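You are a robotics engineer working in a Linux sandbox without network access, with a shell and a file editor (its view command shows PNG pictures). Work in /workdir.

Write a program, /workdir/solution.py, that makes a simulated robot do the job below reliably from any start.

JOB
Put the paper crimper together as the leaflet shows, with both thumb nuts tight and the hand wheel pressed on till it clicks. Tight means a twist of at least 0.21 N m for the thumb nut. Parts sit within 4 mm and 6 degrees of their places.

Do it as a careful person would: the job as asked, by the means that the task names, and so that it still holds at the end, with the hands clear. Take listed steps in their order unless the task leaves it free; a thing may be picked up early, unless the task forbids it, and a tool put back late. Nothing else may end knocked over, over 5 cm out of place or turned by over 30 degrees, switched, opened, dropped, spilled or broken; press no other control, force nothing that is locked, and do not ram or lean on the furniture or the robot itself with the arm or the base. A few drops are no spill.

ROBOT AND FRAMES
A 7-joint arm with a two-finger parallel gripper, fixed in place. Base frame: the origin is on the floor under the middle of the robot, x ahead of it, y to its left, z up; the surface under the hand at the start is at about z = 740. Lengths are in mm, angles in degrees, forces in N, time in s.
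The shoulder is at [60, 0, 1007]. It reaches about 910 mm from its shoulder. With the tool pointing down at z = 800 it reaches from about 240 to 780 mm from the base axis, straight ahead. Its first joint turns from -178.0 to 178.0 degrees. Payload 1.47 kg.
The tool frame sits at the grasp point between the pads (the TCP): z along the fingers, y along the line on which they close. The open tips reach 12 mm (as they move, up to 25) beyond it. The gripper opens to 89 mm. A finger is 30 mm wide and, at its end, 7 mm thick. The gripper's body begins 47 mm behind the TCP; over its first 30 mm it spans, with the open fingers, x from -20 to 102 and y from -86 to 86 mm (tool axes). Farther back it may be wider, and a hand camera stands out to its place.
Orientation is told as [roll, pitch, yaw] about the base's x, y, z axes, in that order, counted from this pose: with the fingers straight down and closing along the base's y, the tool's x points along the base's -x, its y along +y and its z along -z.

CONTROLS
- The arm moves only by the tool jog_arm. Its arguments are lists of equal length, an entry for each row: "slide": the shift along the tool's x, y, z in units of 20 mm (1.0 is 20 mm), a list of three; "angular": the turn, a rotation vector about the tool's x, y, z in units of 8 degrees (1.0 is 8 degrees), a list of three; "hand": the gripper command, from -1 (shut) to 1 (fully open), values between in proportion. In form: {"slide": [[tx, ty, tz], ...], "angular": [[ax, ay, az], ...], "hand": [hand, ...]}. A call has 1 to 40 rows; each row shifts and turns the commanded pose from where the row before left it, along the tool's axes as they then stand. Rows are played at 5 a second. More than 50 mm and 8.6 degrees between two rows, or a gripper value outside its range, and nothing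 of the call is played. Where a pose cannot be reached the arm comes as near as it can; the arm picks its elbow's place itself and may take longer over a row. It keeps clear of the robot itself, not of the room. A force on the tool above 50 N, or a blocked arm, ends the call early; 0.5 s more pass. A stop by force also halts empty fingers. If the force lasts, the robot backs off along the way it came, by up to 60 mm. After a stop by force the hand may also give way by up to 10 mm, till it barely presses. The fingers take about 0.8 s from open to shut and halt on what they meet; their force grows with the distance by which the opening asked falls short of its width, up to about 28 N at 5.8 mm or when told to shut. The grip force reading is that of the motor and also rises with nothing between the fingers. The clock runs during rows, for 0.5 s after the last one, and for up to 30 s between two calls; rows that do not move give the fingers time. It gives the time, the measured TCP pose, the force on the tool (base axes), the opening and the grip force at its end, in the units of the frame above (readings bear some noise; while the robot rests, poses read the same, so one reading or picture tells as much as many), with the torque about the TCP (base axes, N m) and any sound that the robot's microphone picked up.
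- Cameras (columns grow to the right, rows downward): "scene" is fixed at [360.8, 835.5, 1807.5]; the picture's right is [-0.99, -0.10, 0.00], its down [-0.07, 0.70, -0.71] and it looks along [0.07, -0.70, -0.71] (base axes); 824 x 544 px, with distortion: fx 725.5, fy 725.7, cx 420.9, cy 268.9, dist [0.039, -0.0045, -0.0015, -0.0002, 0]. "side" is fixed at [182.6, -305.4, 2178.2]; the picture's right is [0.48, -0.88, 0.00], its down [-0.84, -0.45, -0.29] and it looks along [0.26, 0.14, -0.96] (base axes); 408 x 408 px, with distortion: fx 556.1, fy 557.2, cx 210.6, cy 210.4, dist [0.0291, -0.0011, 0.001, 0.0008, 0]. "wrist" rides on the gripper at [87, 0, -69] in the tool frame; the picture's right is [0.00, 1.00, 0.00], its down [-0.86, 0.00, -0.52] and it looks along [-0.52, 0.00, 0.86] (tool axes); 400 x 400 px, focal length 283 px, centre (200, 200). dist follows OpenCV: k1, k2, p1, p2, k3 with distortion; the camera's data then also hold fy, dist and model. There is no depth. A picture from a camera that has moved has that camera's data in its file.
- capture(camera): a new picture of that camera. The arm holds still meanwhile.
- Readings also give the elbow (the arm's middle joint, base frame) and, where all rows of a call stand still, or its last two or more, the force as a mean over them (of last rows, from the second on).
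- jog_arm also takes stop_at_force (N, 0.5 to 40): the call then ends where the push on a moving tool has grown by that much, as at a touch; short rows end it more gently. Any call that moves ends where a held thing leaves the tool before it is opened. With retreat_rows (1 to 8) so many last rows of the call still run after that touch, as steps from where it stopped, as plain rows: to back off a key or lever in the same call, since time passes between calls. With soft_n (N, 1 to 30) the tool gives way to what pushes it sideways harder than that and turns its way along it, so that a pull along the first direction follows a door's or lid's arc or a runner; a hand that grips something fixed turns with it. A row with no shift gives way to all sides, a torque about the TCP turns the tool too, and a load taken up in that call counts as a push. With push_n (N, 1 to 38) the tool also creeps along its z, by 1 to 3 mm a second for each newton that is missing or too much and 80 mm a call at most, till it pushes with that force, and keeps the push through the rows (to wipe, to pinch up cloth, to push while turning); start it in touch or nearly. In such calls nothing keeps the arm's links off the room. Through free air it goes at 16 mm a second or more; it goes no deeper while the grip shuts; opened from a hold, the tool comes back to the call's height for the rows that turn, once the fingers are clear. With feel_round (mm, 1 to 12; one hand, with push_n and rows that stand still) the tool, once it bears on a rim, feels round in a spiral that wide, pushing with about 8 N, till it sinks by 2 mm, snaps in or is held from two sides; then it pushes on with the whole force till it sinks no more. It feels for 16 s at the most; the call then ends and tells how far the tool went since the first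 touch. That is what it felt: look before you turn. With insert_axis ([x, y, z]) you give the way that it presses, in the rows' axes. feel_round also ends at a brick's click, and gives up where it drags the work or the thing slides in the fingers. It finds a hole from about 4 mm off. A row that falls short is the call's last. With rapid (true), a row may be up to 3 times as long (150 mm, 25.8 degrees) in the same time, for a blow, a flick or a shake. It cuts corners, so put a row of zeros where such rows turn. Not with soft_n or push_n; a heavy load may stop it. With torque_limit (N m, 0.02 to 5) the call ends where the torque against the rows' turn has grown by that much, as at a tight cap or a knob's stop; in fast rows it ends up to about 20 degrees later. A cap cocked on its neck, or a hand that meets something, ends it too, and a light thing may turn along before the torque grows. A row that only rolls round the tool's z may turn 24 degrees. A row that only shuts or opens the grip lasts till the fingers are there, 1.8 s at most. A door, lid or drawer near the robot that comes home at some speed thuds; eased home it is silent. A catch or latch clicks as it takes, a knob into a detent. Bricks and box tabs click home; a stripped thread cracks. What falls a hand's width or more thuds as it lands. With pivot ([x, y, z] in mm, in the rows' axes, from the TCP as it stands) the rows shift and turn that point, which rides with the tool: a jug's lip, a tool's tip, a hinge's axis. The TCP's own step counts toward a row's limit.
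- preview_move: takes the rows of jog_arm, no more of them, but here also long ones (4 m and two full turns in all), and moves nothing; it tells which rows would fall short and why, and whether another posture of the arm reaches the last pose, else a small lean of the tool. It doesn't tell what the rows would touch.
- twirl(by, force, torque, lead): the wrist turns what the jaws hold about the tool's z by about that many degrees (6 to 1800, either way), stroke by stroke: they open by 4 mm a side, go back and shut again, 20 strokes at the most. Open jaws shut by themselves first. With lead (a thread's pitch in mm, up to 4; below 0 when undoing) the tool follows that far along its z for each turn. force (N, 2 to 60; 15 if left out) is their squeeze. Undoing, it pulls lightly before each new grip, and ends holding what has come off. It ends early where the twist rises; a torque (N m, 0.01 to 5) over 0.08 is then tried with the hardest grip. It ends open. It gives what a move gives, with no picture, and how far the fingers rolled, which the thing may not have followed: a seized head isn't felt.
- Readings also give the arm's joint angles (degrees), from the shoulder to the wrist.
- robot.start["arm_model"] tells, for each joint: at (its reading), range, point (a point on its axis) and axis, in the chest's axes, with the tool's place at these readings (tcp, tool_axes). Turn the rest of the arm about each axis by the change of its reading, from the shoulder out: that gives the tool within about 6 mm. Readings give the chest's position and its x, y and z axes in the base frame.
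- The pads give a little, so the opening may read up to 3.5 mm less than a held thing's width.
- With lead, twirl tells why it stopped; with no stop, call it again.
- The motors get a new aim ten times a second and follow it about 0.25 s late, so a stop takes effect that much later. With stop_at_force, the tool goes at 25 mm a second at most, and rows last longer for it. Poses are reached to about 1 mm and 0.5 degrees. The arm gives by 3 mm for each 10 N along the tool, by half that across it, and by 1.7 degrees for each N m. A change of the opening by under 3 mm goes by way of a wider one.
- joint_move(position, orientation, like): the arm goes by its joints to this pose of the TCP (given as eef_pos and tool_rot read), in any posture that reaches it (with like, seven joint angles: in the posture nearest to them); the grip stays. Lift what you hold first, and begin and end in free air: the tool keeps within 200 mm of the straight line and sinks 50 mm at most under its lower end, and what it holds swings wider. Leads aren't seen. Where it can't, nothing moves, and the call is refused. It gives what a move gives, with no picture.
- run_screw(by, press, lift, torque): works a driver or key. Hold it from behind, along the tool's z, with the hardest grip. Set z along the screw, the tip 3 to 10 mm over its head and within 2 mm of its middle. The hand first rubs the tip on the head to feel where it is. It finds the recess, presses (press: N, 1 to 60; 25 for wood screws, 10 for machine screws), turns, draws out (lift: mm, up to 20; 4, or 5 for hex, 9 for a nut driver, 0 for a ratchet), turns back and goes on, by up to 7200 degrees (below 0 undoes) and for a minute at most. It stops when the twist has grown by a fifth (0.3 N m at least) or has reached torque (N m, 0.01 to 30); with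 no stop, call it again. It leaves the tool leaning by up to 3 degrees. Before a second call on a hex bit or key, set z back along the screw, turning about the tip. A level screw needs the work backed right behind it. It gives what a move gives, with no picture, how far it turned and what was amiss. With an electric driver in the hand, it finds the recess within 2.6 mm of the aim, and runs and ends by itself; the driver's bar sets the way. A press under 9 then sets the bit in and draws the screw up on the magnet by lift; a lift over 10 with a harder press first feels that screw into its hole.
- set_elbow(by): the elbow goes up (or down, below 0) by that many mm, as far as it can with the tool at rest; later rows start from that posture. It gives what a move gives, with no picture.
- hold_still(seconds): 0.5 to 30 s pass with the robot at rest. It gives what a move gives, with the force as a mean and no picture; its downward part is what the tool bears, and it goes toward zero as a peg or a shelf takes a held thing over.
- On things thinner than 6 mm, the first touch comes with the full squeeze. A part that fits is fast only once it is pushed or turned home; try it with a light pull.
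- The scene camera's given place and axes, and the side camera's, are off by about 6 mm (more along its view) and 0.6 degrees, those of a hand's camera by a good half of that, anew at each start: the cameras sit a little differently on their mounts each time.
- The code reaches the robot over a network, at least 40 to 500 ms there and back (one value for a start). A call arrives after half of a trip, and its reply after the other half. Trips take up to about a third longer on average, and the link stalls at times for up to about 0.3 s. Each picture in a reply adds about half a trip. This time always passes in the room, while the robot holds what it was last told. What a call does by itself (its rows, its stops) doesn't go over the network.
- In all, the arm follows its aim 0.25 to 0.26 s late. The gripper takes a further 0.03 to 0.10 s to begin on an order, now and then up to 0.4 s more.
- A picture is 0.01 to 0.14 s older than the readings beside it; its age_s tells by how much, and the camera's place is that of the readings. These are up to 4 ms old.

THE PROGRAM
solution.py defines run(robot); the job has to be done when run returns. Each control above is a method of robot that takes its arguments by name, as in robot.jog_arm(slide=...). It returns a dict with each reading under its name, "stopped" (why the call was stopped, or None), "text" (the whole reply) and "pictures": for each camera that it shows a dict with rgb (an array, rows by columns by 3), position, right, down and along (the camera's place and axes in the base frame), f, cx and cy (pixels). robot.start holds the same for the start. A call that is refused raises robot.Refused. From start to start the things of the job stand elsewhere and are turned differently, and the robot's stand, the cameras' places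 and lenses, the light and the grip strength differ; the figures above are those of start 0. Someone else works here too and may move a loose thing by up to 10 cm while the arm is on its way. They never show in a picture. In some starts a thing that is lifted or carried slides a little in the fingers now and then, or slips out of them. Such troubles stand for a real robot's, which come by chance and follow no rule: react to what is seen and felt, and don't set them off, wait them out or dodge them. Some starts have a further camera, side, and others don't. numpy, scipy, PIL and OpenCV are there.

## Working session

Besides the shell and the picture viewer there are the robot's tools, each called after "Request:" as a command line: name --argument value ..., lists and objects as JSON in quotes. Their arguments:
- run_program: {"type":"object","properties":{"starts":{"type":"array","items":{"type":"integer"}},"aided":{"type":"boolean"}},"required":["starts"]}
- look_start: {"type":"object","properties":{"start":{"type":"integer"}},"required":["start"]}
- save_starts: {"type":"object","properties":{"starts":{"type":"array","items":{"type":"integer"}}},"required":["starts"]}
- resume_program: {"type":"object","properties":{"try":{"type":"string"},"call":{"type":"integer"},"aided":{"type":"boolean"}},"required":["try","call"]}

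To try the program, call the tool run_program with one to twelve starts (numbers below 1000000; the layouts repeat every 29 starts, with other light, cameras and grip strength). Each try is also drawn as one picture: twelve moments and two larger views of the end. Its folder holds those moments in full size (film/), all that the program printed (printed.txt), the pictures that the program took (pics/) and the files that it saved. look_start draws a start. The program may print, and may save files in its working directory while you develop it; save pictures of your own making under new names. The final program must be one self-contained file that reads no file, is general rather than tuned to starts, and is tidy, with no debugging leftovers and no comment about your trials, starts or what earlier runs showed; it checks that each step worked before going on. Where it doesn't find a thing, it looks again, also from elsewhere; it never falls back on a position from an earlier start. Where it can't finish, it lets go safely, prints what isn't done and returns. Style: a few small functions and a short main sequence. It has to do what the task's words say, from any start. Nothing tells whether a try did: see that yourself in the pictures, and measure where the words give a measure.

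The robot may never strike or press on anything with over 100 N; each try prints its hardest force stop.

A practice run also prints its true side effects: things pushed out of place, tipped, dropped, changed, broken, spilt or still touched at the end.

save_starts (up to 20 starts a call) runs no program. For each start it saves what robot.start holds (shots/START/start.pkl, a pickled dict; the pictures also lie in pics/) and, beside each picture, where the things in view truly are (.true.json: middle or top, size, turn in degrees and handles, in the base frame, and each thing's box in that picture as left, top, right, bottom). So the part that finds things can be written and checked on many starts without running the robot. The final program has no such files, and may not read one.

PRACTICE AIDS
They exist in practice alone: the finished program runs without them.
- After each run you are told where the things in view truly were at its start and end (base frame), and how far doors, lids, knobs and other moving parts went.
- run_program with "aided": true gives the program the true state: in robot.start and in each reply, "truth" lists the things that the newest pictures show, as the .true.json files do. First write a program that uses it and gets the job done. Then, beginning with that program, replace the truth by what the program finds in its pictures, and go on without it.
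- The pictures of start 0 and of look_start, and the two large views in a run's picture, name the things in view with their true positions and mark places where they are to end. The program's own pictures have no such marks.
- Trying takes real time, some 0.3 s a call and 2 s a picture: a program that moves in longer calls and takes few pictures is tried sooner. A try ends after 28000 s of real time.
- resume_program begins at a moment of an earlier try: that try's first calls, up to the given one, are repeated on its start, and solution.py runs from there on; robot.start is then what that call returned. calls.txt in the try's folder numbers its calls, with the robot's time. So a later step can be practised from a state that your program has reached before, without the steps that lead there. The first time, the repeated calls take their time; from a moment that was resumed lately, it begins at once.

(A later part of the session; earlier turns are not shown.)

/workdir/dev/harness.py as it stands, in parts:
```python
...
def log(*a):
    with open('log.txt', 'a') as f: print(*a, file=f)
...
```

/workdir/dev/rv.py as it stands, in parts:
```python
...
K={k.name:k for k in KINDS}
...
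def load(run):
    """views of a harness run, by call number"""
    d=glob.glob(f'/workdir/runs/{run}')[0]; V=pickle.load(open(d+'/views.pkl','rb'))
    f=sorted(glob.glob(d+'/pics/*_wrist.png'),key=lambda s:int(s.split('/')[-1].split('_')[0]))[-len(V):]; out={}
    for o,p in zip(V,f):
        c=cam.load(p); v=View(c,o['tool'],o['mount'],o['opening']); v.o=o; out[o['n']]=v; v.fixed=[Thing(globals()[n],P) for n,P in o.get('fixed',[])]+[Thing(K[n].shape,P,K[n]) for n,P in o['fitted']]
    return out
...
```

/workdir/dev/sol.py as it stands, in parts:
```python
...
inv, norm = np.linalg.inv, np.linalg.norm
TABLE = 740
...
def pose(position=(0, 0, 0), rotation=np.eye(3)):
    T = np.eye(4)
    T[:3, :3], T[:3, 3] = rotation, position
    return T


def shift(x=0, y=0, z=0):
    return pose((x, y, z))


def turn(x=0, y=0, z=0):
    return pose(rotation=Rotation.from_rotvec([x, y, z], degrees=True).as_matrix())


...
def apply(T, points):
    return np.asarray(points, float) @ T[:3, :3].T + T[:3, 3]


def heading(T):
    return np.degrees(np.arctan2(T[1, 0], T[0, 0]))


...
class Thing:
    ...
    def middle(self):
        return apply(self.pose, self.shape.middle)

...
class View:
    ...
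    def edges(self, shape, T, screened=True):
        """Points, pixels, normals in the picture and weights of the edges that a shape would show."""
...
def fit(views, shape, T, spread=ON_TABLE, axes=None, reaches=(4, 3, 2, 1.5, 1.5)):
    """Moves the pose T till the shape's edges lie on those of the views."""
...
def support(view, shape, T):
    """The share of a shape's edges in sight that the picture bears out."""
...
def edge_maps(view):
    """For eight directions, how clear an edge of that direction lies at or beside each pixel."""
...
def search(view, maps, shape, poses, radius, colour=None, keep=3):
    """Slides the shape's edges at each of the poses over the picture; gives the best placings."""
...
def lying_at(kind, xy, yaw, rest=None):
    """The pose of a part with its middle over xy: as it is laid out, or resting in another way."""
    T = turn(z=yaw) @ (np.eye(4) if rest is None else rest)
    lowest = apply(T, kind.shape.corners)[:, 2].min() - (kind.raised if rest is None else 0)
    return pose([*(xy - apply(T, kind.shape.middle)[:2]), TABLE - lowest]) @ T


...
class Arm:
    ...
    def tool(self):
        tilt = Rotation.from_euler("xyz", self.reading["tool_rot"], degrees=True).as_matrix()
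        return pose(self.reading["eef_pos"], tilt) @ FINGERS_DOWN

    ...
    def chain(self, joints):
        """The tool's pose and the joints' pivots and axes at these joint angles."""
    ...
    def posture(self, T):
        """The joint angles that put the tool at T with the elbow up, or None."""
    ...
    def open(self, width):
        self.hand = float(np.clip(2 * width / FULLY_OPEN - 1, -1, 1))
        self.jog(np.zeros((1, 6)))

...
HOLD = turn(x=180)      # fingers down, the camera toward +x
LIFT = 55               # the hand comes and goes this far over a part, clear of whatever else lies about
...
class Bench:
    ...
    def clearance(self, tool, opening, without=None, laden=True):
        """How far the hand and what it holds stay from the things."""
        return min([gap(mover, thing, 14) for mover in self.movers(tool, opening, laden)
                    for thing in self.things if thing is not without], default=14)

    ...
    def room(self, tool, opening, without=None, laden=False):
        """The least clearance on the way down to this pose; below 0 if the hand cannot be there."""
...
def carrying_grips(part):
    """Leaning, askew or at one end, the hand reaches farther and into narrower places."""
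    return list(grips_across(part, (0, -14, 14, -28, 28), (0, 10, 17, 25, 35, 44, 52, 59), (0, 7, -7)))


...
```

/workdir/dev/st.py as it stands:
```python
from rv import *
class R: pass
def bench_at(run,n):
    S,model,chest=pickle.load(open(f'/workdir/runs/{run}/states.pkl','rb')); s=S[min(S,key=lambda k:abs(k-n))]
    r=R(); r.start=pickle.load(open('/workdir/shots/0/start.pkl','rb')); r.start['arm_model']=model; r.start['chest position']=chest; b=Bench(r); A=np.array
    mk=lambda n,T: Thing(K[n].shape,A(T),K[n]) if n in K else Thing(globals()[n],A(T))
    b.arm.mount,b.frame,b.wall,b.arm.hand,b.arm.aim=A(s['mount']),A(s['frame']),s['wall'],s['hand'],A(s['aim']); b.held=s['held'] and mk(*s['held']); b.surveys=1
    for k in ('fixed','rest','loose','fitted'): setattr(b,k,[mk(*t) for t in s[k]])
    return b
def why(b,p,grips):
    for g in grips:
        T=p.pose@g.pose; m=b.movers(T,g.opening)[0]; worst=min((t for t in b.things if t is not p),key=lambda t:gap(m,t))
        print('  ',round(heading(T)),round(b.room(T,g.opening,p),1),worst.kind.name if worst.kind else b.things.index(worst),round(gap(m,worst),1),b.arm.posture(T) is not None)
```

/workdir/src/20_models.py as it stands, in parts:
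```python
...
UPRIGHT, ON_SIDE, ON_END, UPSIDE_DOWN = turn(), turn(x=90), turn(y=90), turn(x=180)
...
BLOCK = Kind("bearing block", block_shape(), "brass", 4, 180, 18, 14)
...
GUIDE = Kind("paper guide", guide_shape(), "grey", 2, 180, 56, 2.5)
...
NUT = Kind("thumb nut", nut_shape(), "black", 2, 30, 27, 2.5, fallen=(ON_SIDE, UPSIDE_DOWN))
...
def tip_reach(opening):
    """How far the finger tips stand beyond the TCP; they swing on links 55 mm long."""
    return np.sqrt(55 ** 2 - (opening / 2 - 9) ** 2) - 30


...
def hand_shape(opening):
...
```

```bash
cd /workdir/dev; cat > t13.py <<'EOF'
from st import *
b=bench_at('016_start167',515); p=b.loose[0]; print(p.kind.name,p.middle,heading(p.pose),b.fixed[2].pose[:3,3],heading(b.fixed[2].pose)); print(pickle.load(open('../runs/016_start167/states.pkl','rb'))[1]['range'])
az=np.degrees(np.arctan2(p.middle[1],p.middle[0]-60)); print('az',az)
for lo in (30,10,0):
  b.arm.ranges[0,3]=lo
  for lean in (45,52,59,65,70):
    r=800
    while True:
        T=shift(60,0,0)@turn(z=az)@shift(r,0,TABLE+8)@turn(y=-lean)@HOLD@shift(15,0,-tip_reach(30)); j=b.arm.posture(T)
        if j is None: break
        r+=2; J=j
    print(lo,lean,r-2,J.round(),round(Thing(hand_shape(44),T).height,1))
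b.arm.ranges[0,3]=30
for g in carrying_grips(p):
    T=p.pose@g.pose
    if g.spare==14 and b.arm.posture(T) is not None: print(round(g.cost),round(heading(T)),round(np.degrees(np.arccos(-T[2,2]))),round(g.width),b.room(T,g.opening,p),round(b.clearance(T,g.opening,p),1),round(Thing(hand_shape(round(g.opening)),T).height,1),b.arm.posture(shift(z=LIFT)@T))
EOF
python t13.py
```

```text
hand wheel [ 885.16 -291.37  757.65] 129.48122993762058 [784.05 -41.2  740.  ] 13.036760423857627
[[-175.0, 175.0], [-116.0, 118.0], [-175.0, 175.0], [-3.0, 181.0], [-175.0, 175.0], [-95.0, 178.0], [-175.0, 175.0]]
az -19.448869274804185Traceback (most recent call last):
  File "/workdir/dev/t13.py", line 12, in <module>
    print(lo,lean,r-2,J.round(),round(Thing(hand_shape(44),T).height,1))
                      ^
NameError: name 'J' is not defined. Did you mean: 'j'?
```

```bash
cd /workdir/dev; sed -i 's/    r=800/    r=700; J=np.zeros(7)/' t13.py; python t13.py | cut -c1-150 | head -40; cat > t15.py <<'EOF'
import glob,re,numpy as np,collections
np.set_printoptions(suppress=True,precision=1,linewidth=200)
S=collections.defaultdict(list); A=lambda s:np.array(s.split(),float)
for f in glob.glob('../runs/01[4-9]_*/log.txt'):
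    name=None
    for l in open(f):
        m=re.search(r'note_hold True (.*?) \[(.*?)\].*TRUE \[(.*?)\]',l)
        if m: name=m[1]; S[name,'grip'].append(A(m[2])-A(m[3]))
        m=re.search(r'check_hold \[(.*?)\]( SUNK)? TRUE \[(.*?)\]',l)
        if m: S[name,'sunk' if m[2] else 'held'].append(A(m[1])-A(m[3]))
        m=re.search(r'===== \w+ (.*?) \[(.*?)\]',l)
        if m: S[m[1],'seat'].append(A(m[2])[:3])
for k in sorted(S): a=np.array(S[k]); print(k,len(a),a.mean(0),a.std(0),a.min(0),a.max(0))
EOF
python t15.py | grep -v sunk
```

```text
hand wheel [ 885.16 -291.37  757.65] 129.48122993762058 [784.05 -41.2  740.  ] 13.036760423857627
[[-175.0, 175.0], [-116.0, 118.0], [-175.0, 175.0], [-3.0, 181.0], [-175.0, 175.0], [-95.0, 178.0], [-175.0, 175.0]]
az -19.448869274804185
30 45 698 [0. 0. 0. 0. 0. 0. 0.] 8.9
30 52 698 [0. 0. 0. 0. 0. 0. 0.] 8.8
30 59 698 [0. 0. 0. 0. 0. 0. 0.] 8.6
30 65 698 [0. 0. 0. 0. 0. 0. 0.] 2.9
30 70 698 [0. 0. 0. 0. 0. 0. 0.] -7.0
10 45 698 [0. 0. 0. 0. 0. 0. 0.] 8.9
10 52 698 [0. 0. 0. 0. 0. 0. 0.] 8.8
10 59 698 [0. 0. 0. 0. 0. 0. 0.] 8.6
10 65 698 [0. 0. 0. 0. 0. 0. 0.] 2.9
10 70 698 [0. 0. 0. 0. 0. 0. 0.] -7.0
0 45 698 [0. 0. 0. 0. 0. 0. 0.] 8.9
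0 52 698 [0. 0. 0. 0. 0. 0. 0.] 8.8
0 59 698 [0. 0. 0. 0. 0. 0. 0.] 8.6
0 65 698 [0. 0. 0. 0. 0. 0. 0.] 2.9
0 70 698 [0. 0. 0. 0. 0. 0. 0.] -7.0
22 -37 52 40 -1 -28.7 8.8 [-19.08  71.74   0.    46.84 -52.47  17.32  62.12]
16 -37 59 40 -1 -29.3 8.6 [-19.91  73.22   0.    45.03 -75.11  14.69  83.36]
23 -37 59 40 -1 -29.5 8.6 [-19.85  70.8    0.    48.66 -79.65  14.47  88.09]
25 -23 44 43 -1 -21.0 9.2 [-19.33  73.45   0.    43.26  -6.65  19.47   8.56]
('bearing block', 'grip') 103 [-0.6 -0.   0.2] [0.7 0.4 0.8] [-5.1 -1.1 -0.4] [1.7 0.8 7.9]
('bearing block', 'held') 161 [-0.6 -0.   0.1] [0.7 0.3 0.6] [-4.5 -0.9 -1.1] [1.7 0.8 4.3]
('bearing block', 'seat') 117 [ 0.2 -0.1  0.3] [0.4 0.6 0.4] [-0.8 -1.4 -0.6] [0.9 1.3 1.4]
('bridge plate', 'grip') 20 [-0.5 -0.   0.1] [0.7 0.4 0.3] [-2.2 -0.6 -0.3] [0.6 0.8 0.7]
('bridge plate', 'held') 32 [-0.2  0.1  0.1] [0.6 0.3 0.3] [-2.2 -0.5 -0.5] [0.6 0.6 0.9]
('bridge plate', 'seat') 26 [-0.1  0.   0. ] [0.5 0.4 0.1] [-0.9 -0.9 -0.1] [0.8 0.9 0.4]
('drive roller', 'grip') 22 [-0.1 -0.   0.3] [0.6 0.4 0.2] [-1.3 -0.8 -0.2] [0.8 0.7 0.8]
('drive roller', 'held') 36 [-0.3 -0.   0.2] [0.6 0.4 0.4] [-1.6 -0.8 -0.6] [0.7 0.8 1. ]
('drive roller', 'seat') 28 [-0.7 -0.2  0.3] [0.8 0.8 0.9] [-1.8 -2.6 -1. ] [1.7 0.8 3.4]
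('hand wheel', 'grip') 14 [-1.   0.2  0.4] [0.5 0.4 0.2] [-1.6 -0.3 -0.2] [-0.   0.8  0.8]
('hand wheel', 'held') 26 [-1.   0.2  0.4] [0.5 0.4 0.4] [-1.8 -0.5 -0.5] [-0.2  1.1  1. ]
('hand wheel', 'seat') 20 [1.2 0.2 0.5] [0.7 0.3 0.9] [ 0.1 -0.2 -1.1] [2.5 0.8 1.3]
('paper guide', 'grip') 45 [-0.4 -0.1  0.1] [0.5 0.4 0.3] [-1.3 -0.8 -0.4] [0.6 0.8 0.6]
('paper guide', 'held') 68 [-0.6 -0.   0.1] [0.4 0.4 0.4] [-1.4 -0.9 -0.7] [0.6 0.9 1.3]
('paper guide', 'seat') 52 [0.2 0.1 0.1] [0.5 0.4 0.6] [-1.1 -0.6 -1.2] [1.3 0.9 1.4]
('thumb nut', 'grip') 39 [-0.8 -0.1  0.5] [0.5 0.4 0.3] [-1.6 -0.8 -0.5] [0.7 0.8 1.1]
('thumb nut', 'held') 65 [-0.8 -0.1  0.2] [0.5 0.4 0.4] [-1.8 -0.8 -0.8] [0.9 0.8 1.7]
('thumb nut', 'seat') 48 [-0.   0.  -0.2] [0.3 0.3 0.2] [-1.1 -0.9 -0.7] [1.  0.6 0.2]
('top roller', 'grip') 21 [-0.1 -0.   0.2] [0.4 0.4 0.3] [-1.1 -0.6 -1. ] [0.6 0.7 0.6]
('top roller', 'held') 34 [-0.2  0.1  0. ] [0.3 0.4 0.4] [-0.8 -0.6 -0.6] [0.5 0.9 0.8]
('top roller', 'seat') 27 [-0.1 -0.6 -0.7] [0.5 0.6 0.9] [-1.2 -2.5 -1.5] [1.1 0.4 3.3]
```

```bash
cd /workdir/dev; cat > t13.py <<'EOF'
from st import *
b=bench_at('016_start167',515); p=b.loose[0]
d=[(j,round(norm(b.arm.chain(np.array([0,60,0,j,0,20,0]))[1][5]-b.arm.pivots[1]))) for j in (0,10,20,25,30,35,40,50)]; print(d)
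for lo,w in ((30,5),(20,-60)):
  b.arm.ranges[0,[3,5]]=lo,w
  for hd in range(-25,21,5):
    out=[]
    for lean,back,low in product((52,59,64),(0,7),(8,14)):
        base=pose([*p.middle[:2],TABLE+low])@turn(z=hd); width=np.ptp(apply(inv(base),p.corners)[:,1])
        T=base@shift(-back)@turn(y=-lean)@HOLD@shift(15,0,-tip_reach(width)); j=b.arm.posture(T); c=b.clearance(T,width+7,p)
        out.append(f"{c:4.0f}{'*' if j is not None else ' '}{'+' if b.arm.posture(shift(z=LIFT)@T) is not None else ' '}")
    print(f'{hd:4}',''.join(out))
EOF
python t13.py; python rv.py 016_start167 9,10 2 200,0,400,200; cd ..; python - <<'EOF'
from PIL import Image
im=Image.open('runs/016_start167/film.png'); im.crop((0,600,1280,1000)).save('v/b.png')
EOF
```

```text
[(0, 636), (10, 645), (20, 649), (25, 649), (30, 648), (35, 645), (40, 642), (50, 631)]
 -25  -22   -21   -22   -19   -24   -22   -22   -19   -25   -23   -23   -20  
 -20  -21   -18   -17   -15   -21   -18   -16   -13   -22   -19   -16   -14  
 -15  -16   -14   -13   -10   -15   -12   -10    -7   -16   -13   -10    -7  
 -10  -12*+ -10*+  -7*+  -4*+  -9    -6    -4    -2   -10    -7    -4    -2  
  -5   -8*+  -5*+  -2*+   1*+  -4*+  -1*+   1*+   1*+  -4*+  -1*+   0*+   1*+
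   0   -3 +   0 +   3*+   4*+   2*+   4*+   3*+   4*+   2*+   4*+   3*+   4*+
   5    3 +   5 +   8 +   8*+   7 +   8*+   7*+   8*+   7*+   8*+   7*+   8*+
  10    8    10    11 +  12 +  11 +  12 +  11 +  11*+  11 +  12 +  11*+  11*+
  15   11    14    14    14    14    14    14 +  14 +  14 +  14 +  14 +  14 +
  20   14    14    14    14    14    14    14    14    14    14    14    14  
 -25  -22*+ -21*+ -22*+ -19*+ -24*+ -22*+ -22 + -19*+ -25 + -23 + -23 + -20 +
 -20  -21*+ -18*+ -17*+ -15*+ -21*  -18*  -16*+ -13*+ -22*+ -19*+ -16*+ -14*+
 -15  -16*+ -14*+ -13*+ -10*+ -15 + -12 + -10 +  -7 + -16   -13   -10*+  -7*+
 -10  -12*+ -10*+  -7*+  -4*+  -9*+  -6*+  -4*+  -2*+ -10*+  -7*+  -4*+  -2*+
  -5   -8*+  -5*+  -2*+   1*+  -4*+  -1*+   1*+   1*+  -4*+  -1*+   0*+   1*+
   0   -3*+   0*+   3*+   4*+   2*+   4*+   3*+   4*+   2*+   4*+   3*+   4*+
   5    3 +   5 +   8*+   8*+   7*+   8*+   7*+   8*+   7*+   8*+   7*+   8*+
  10    8    10    11 +  12 +  11 +  12 +  11*+  11*+  11*+  12*+  11*+  11*+
  15   11    14    14    14    14 +  14 +  14 +  14 +  14 +  14 +  14 +  14*+
  20   14    14    14    14    14    14    14    14    14    14    14    14 +
```

```bash
cd /workdir/dev; cat > t16.py <<'EOF'
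from st import *
import collections
S=collections.defaultdict(list); ims=[]
for d in sorted(glob.glob('../runs/016_*'))[int(sys.argv[1])::2]:
    run=d.split('/')[-1]; V=load(run); L=open(d+'/log.txt').read()
    for n,v in V.items():
        if f'@{n} recheck True' not in L: continue
        line=L.split(f'@{n} recheck True ')[1].split('\n')[0]; kind=K[line.split(' [')[0]]
        if kind not in (BLOCK,NUT,GUIDE) or 'TRUE' not in line: continue
        v.screens+=v.fixed; tr=min((t for t in v.o['truth'] if t['name']==kind.name),key=lambda t:norm(t['centre']-v.tool[:3,3]))
        if tr['centre'][2]>757: continue
        maps=edge_maps(v); r=[]
        for rest in (UPRIGHT,ON_SIDE,ON_END,UPSIDE_DOWN):
            P=[fit([v],kind.shape,T) for T in search(v,maps,kind.shape,[lying_at(kind,np.array(tr['centre'][:2]),y,rest) for y in range(0,360,10)],10,kind.colour)]
            T=max(P,key=lambda T:support(v,kind.shape,T)); r.append((support(v,kind.shape,T),v.edges(kind.shape,T)[3].sum()))
        r=np.array(r); cls=0 if tr['tilt']<20 else 3 if tr['tilt']>160 else 1
        for c in (None,.2,.3,.4,.5):
            e=r[:,0] if c is None else (r[:,0]-c)*r[:,1]; e=np.array([e[0],e[1:3].max(),-9,e[3]]); S[kind.name,cls,c].append(e[cls]/np.delete(e,cls).max())
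    load.cache_clear()
for k,a in S.items(): print(k,len(a),np.sort(a)[:5],np.median(a).round(2))
EOF
(python t16.py 0 > ../v/o0.txt &  python t16.py 1 > ../v/o1.txt; wait); cat ../v/o0.txt ../v/o1.txt | sort | grep -v "0.2)"; python rv.py 016_start166 456,461,466,471,505 4 150,160,250,290
```

```text
('bearing block', 0, 0.3) 39 [1.21 1.22 1.22 1.24 1.25] 1.37
('bearing block', 0, 0.3) 41 [1.16 1.16 1.18 1.25 1.26] 1.39
('bearing block', 0, 0.4) 39 [1.19 1.2  1.23 1.23 1.29] 1.39
('bearing block', 0, 0.4) 41 [1.21 1.22 1.24 1.25 1.26] 1.42
('bearing block', 0, 0.5) 39 [1.14 1.15 1.2  1.2  1.29] 1.44
('bearing block', 0, 0.5) 41 [1.22 1.24 1.25 1.29 1.29] 1.48
('bearing block', 0, None) 39 [0.96 0.97 0.97 0.98 1.  ] 1.04
('bearing block', 0, None) 41 [0.97 0.98 0.99 1.   1.  ] 1.05
('bearing block', 1, 0.3) 7 [0.92 1.53 1.55 1.68 1.84] 1.68
('bearing block', 1, 0.3) 8 [1.59 1.67 1.73 1.82 2.02] 1.92
('bearing block', 1, 0.4) 7 [0.79 1.58 1.75 1.77 2.01] 1.77
('bearing block', 1, 0.4) 8 [1.65 1.77 1.85 1.91 2.19] 2.05
('bearing block', 1, 0.5) 7 [0.49 1.66 1.94 2.39 2.64] 2.39
('bearing block', 1, 0.5) 8 [1.77 1.96 2.09 2.1  2.59] 2.34
('bearing block', 1, None) 7 [0.86 1.05 1.11 1.11 1.17] 1.11
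('bearing block', 1, None) 8 [1.08 1.09 1.11 1.13 1.15] 1.14
('paper guide', 0, 0.3) 18 [1.68 1.74 1.77 1.83 1.98] 2.65
('paper guide', 0, 0.3) 22 [1.68 1.76 1.88 2.04 2.06] 2.35
('paper guide', 0, 0.4) 18 [-169.31  -34.56    1.71    1.78    1.82] 2.74
('paper guide', 0, 0.4) 22 [1.65 1.75 1.93 2.14 2.15] 2.66
('paper guide', 0, 0.5) 18 [-7.95 -6.97  1.75  1.85  1.9 ] 3.72
('paper guide', 0, 0.5) 22 [1.61 1.73 2.01 2.29 2.32] 3.42
('paper guide', 0, None) 18 [1.03 1.05 1.06 1.06 1.08] 1.34
('paper guide', 0, None) 22 [0.96 0.99 1.06 1.13 1.13] 1.27
('thumb nut', 0, 0.3) 14 [2.24 2.25 2.29 2.4  2.69] 2.9
('thumb nut', 0, 0.3) 8 [1.91 2.59 2.91 3.05 3.24] 3.14
('thumb nut', 0, 0.4) 14 [2.89 2.91 4.06 4.48 4.64] 4.9
('thumb nut', 0, 0.4) 8 [3.71 5.78 5.78 6.35 9.26] 7.8
('thumb nut', 0, 0.5) 14 [-17.04 -13.85  -5.74  -5.46  -4.04] 5.18
('thumb nut', 0, 0.5) 8 [-32.55 -18.18 -12.71  -6.59  -6.15] -6.37
('thumb nut', 0, None) 14 [1.54 1.55 1.67 1.71 1.74] 1.78
('thumb nut', 0, None) 8 [1.63 1.73 1.82 1.84 1.85] 1.84
('thumb nut', 1, 0.3) 2 [4.97 5.16] 5.06
('thumb nut', 1, 0.4) 2 [-25.54 -12.66] -19.1
('thumb nut', 1, 0.5) 2 [-2.61 -1.89] -2.25
('thumb nut', 1, None) 2 [2.15 2.16] 2.15
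('thumb nut', 3, 0.3) 16 [1.29 1.34 1.34 1.35 1.44] 1.58
('thumb nut', 3, 0.4) 16 [1.25 1.3  1.32 1.33 1.43] 1.61
('thumb nut', 3, 0.5) 16 [1.19 1.25 1.28 1.32 1.42] 1.66
('thumb nut', 3, None) 16 [0.9  0.93 0.94 0.99 0.99] 1.05
```

```bash
cd /workdir; ls src
f(){ awk -v a=$2 -v b=$3 '{n=$1; gsub(/[#@]/,"",n); if(n+0>=a&&n+0<=b)print}' runs/$1/log.txt | cut -c1-${4:-170}; }; f 016_start166 471 496 150 | grep -v "choose_grip\|note_parts"; ls -la v/a.png
```

```text
10_geometry.py
20_models.py
30_vision.py
40_arm.py
50_bench.py
60_work.py
   @471 recheck True thumb nut [ 562.  -404.3  755.2  180.    -0.    81.2] up -1 TRUE err [ 0.   0.3 -0.6] tilt 180
#472 t1014 joint err [-0.1  0.3  0.2] -> [546.0, -401.6, 809.1] [0.2, 58.0, 171.2] F[0.5, -0.6, -0.6] w40.7 
#473 t1017 jog_a 10x[-32.6   0.   20.4] w41 {'stop_at_force': 5} -> [545.7, -401.5, 770.9] [0.2, 58.0, 171.2] F[-1.1, 0.8, 0.4] w40.7 
#474 t1018 joint err [ 0.2  0.1 -0.6] -> [546.3, -401.8, 768.3] [0.1, 57.9, 171.1] F[-0.7, -0.5, -1.2] w40.7 
#475 t1020 jog_a 1x[0. 0. 0.] w0  -> [546.1, -401.8, 769.2] [0.2, 58.0, 171.1] F[-0.3, -0.2, -0.1] w0.0 
#476 t1021 jog_a 1x[0. 0. 0.] w41  -> [546.2, -401.9, 769.3] [0.2, 58.0, 171.2] F[-0.3, -0.2, -0.1] w40.0 
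   @476 !!!!! SETBACK the fingers missed the thumb nut
#477 t1025 jog_a 14x[111.3  -0.  -69.4] w41  -> [545.2, -401.1, 899.4] [0.2, 57.9, 171.2] F[0.5, 0.7, -0.2] w40.0 
#478 t1026 jog_a 1x[0. 0. 0.] w89  -> [545.3, -401.3, 899.5] [0.2, 58.0, 171.2] F[-0.8, 0.1, -0.5] w88.6 
#479 t1029 joint err [-0.5  0.3 -0.4] -> [484.6, -373.1, 995.6] [-0.1, 31.4, -179.9] F[-0.2, 0.4, -0.3] w88.6 
#481 t1032 jog_a 1x[0. 0. 0.] w41  -> [484.9, -373.2, 995.9] [-0.1, 31.4, -179.9] F[-0.4, 0.0, 0.0] w41.0 
#482 t1034 joint err [0.3 0.1 0.1] -> [577.6, -408.4, 822.4] [0.0, -0.2, 170.0] F[0.5, 0.2, -0.3] w41.0 
   @483 recheck True thumb nut [ 578.  -408.7  755.2 -180.    -0.    82.3] up -1
#484 t1036 jog_a 1x[0. 0. 0.] w41  -> [577.2, -408.4, 822.5] [0.0, -0.1, 170.0] F[1.1, -0.4, 0.1] w41.0 
#485 t1038 joint err [-0.2  0.3 -0.6] -> [577.0, -408.1, 853.3] [0.0, -0.1, 170.0] F[0.2, 0.2, 0.1] w41.0 
#486 t1040 joint err [ 0.2 -0.3  0.1] -> [626.2, -354.2, 851.3] [-19.8, 38.0, 176.8] F[0.0, -0.1, 0.0] w41.0 
#487 t1042 joint err [0.2 0.2 0.1] -> [562.3, -406.3, 824.0] [0.3, 58.1, 172.5] F[0.9, 0.5, 0.7] w41.0 
   @488 recheck True thumb nut [ 577.4 -408.9  755.2 -180.    -0.    83.1] up -1
#489 t1045 joint err [-0.4 -0.1 -0.1] -> [561.0, -407.0, 808.8] [0.2, 58.0, 173.0] F[-0.1, 0.0, 0.1] w41.0 
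#490 t1048 jog_a 10x[-32.6   0.   20.4] w41 {'stop_at_force': 5} -> [560.9, -407.4, 769.1] [0.2, 58.0, 173.0] F[0.0, 0.2, -0.8] w41.0 
#491 t1049 joint err [-0.4  0.4 -0.2] -> [561.0, -406.5, 768.7] [0.2, 58.0, 173.0] F[0.3, -0.2, -0.4] w41.0 
#492 t1051 jog_a 1x[0. 0. 0.] w0  -> [561.0, -406.6, 768.9] [0.2, 58.0, 173.0] F[0.0, 0.8, -0.7] w26.4 
#493 t1052 jog_a 4x[ 46.6  -0.  -29.1] w0  -> [562.7, -407.5, 823.3] [0.2, 58.0, 173.0] F[-0.5, -0.2, -0.1] w26.4 
#494 t1057 joint err [ 0.1 -0.3 -0.7] -> [669.8, -284.2, 847.0] [-9.5, 37.1, -141.4] F[-0.4, 0.3, 0.1] w24.4 
#495 t1058 joint err [ 96.  113.2 -38.6] -> [669.4, -284.5, 847.9] [-9.4, 37.2, -141.4] F[0.1, 0.0, 0.4] w0.3 stopped: the held thing left the tool 
   @495 !!!!! SETBACK the held thing left the tool; the commanded pose is now the measured one
#496 t1059 jog_a 1x[0. 0. 0.] w0  -> [669.5, -284.3, 847.8] [-9.4, 37.2, -141.4] F[0.7, 0.3, -0.2] w0.3 
-rw-r--r-- 1 agent agent 529504 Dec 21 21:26 v/a.png
```

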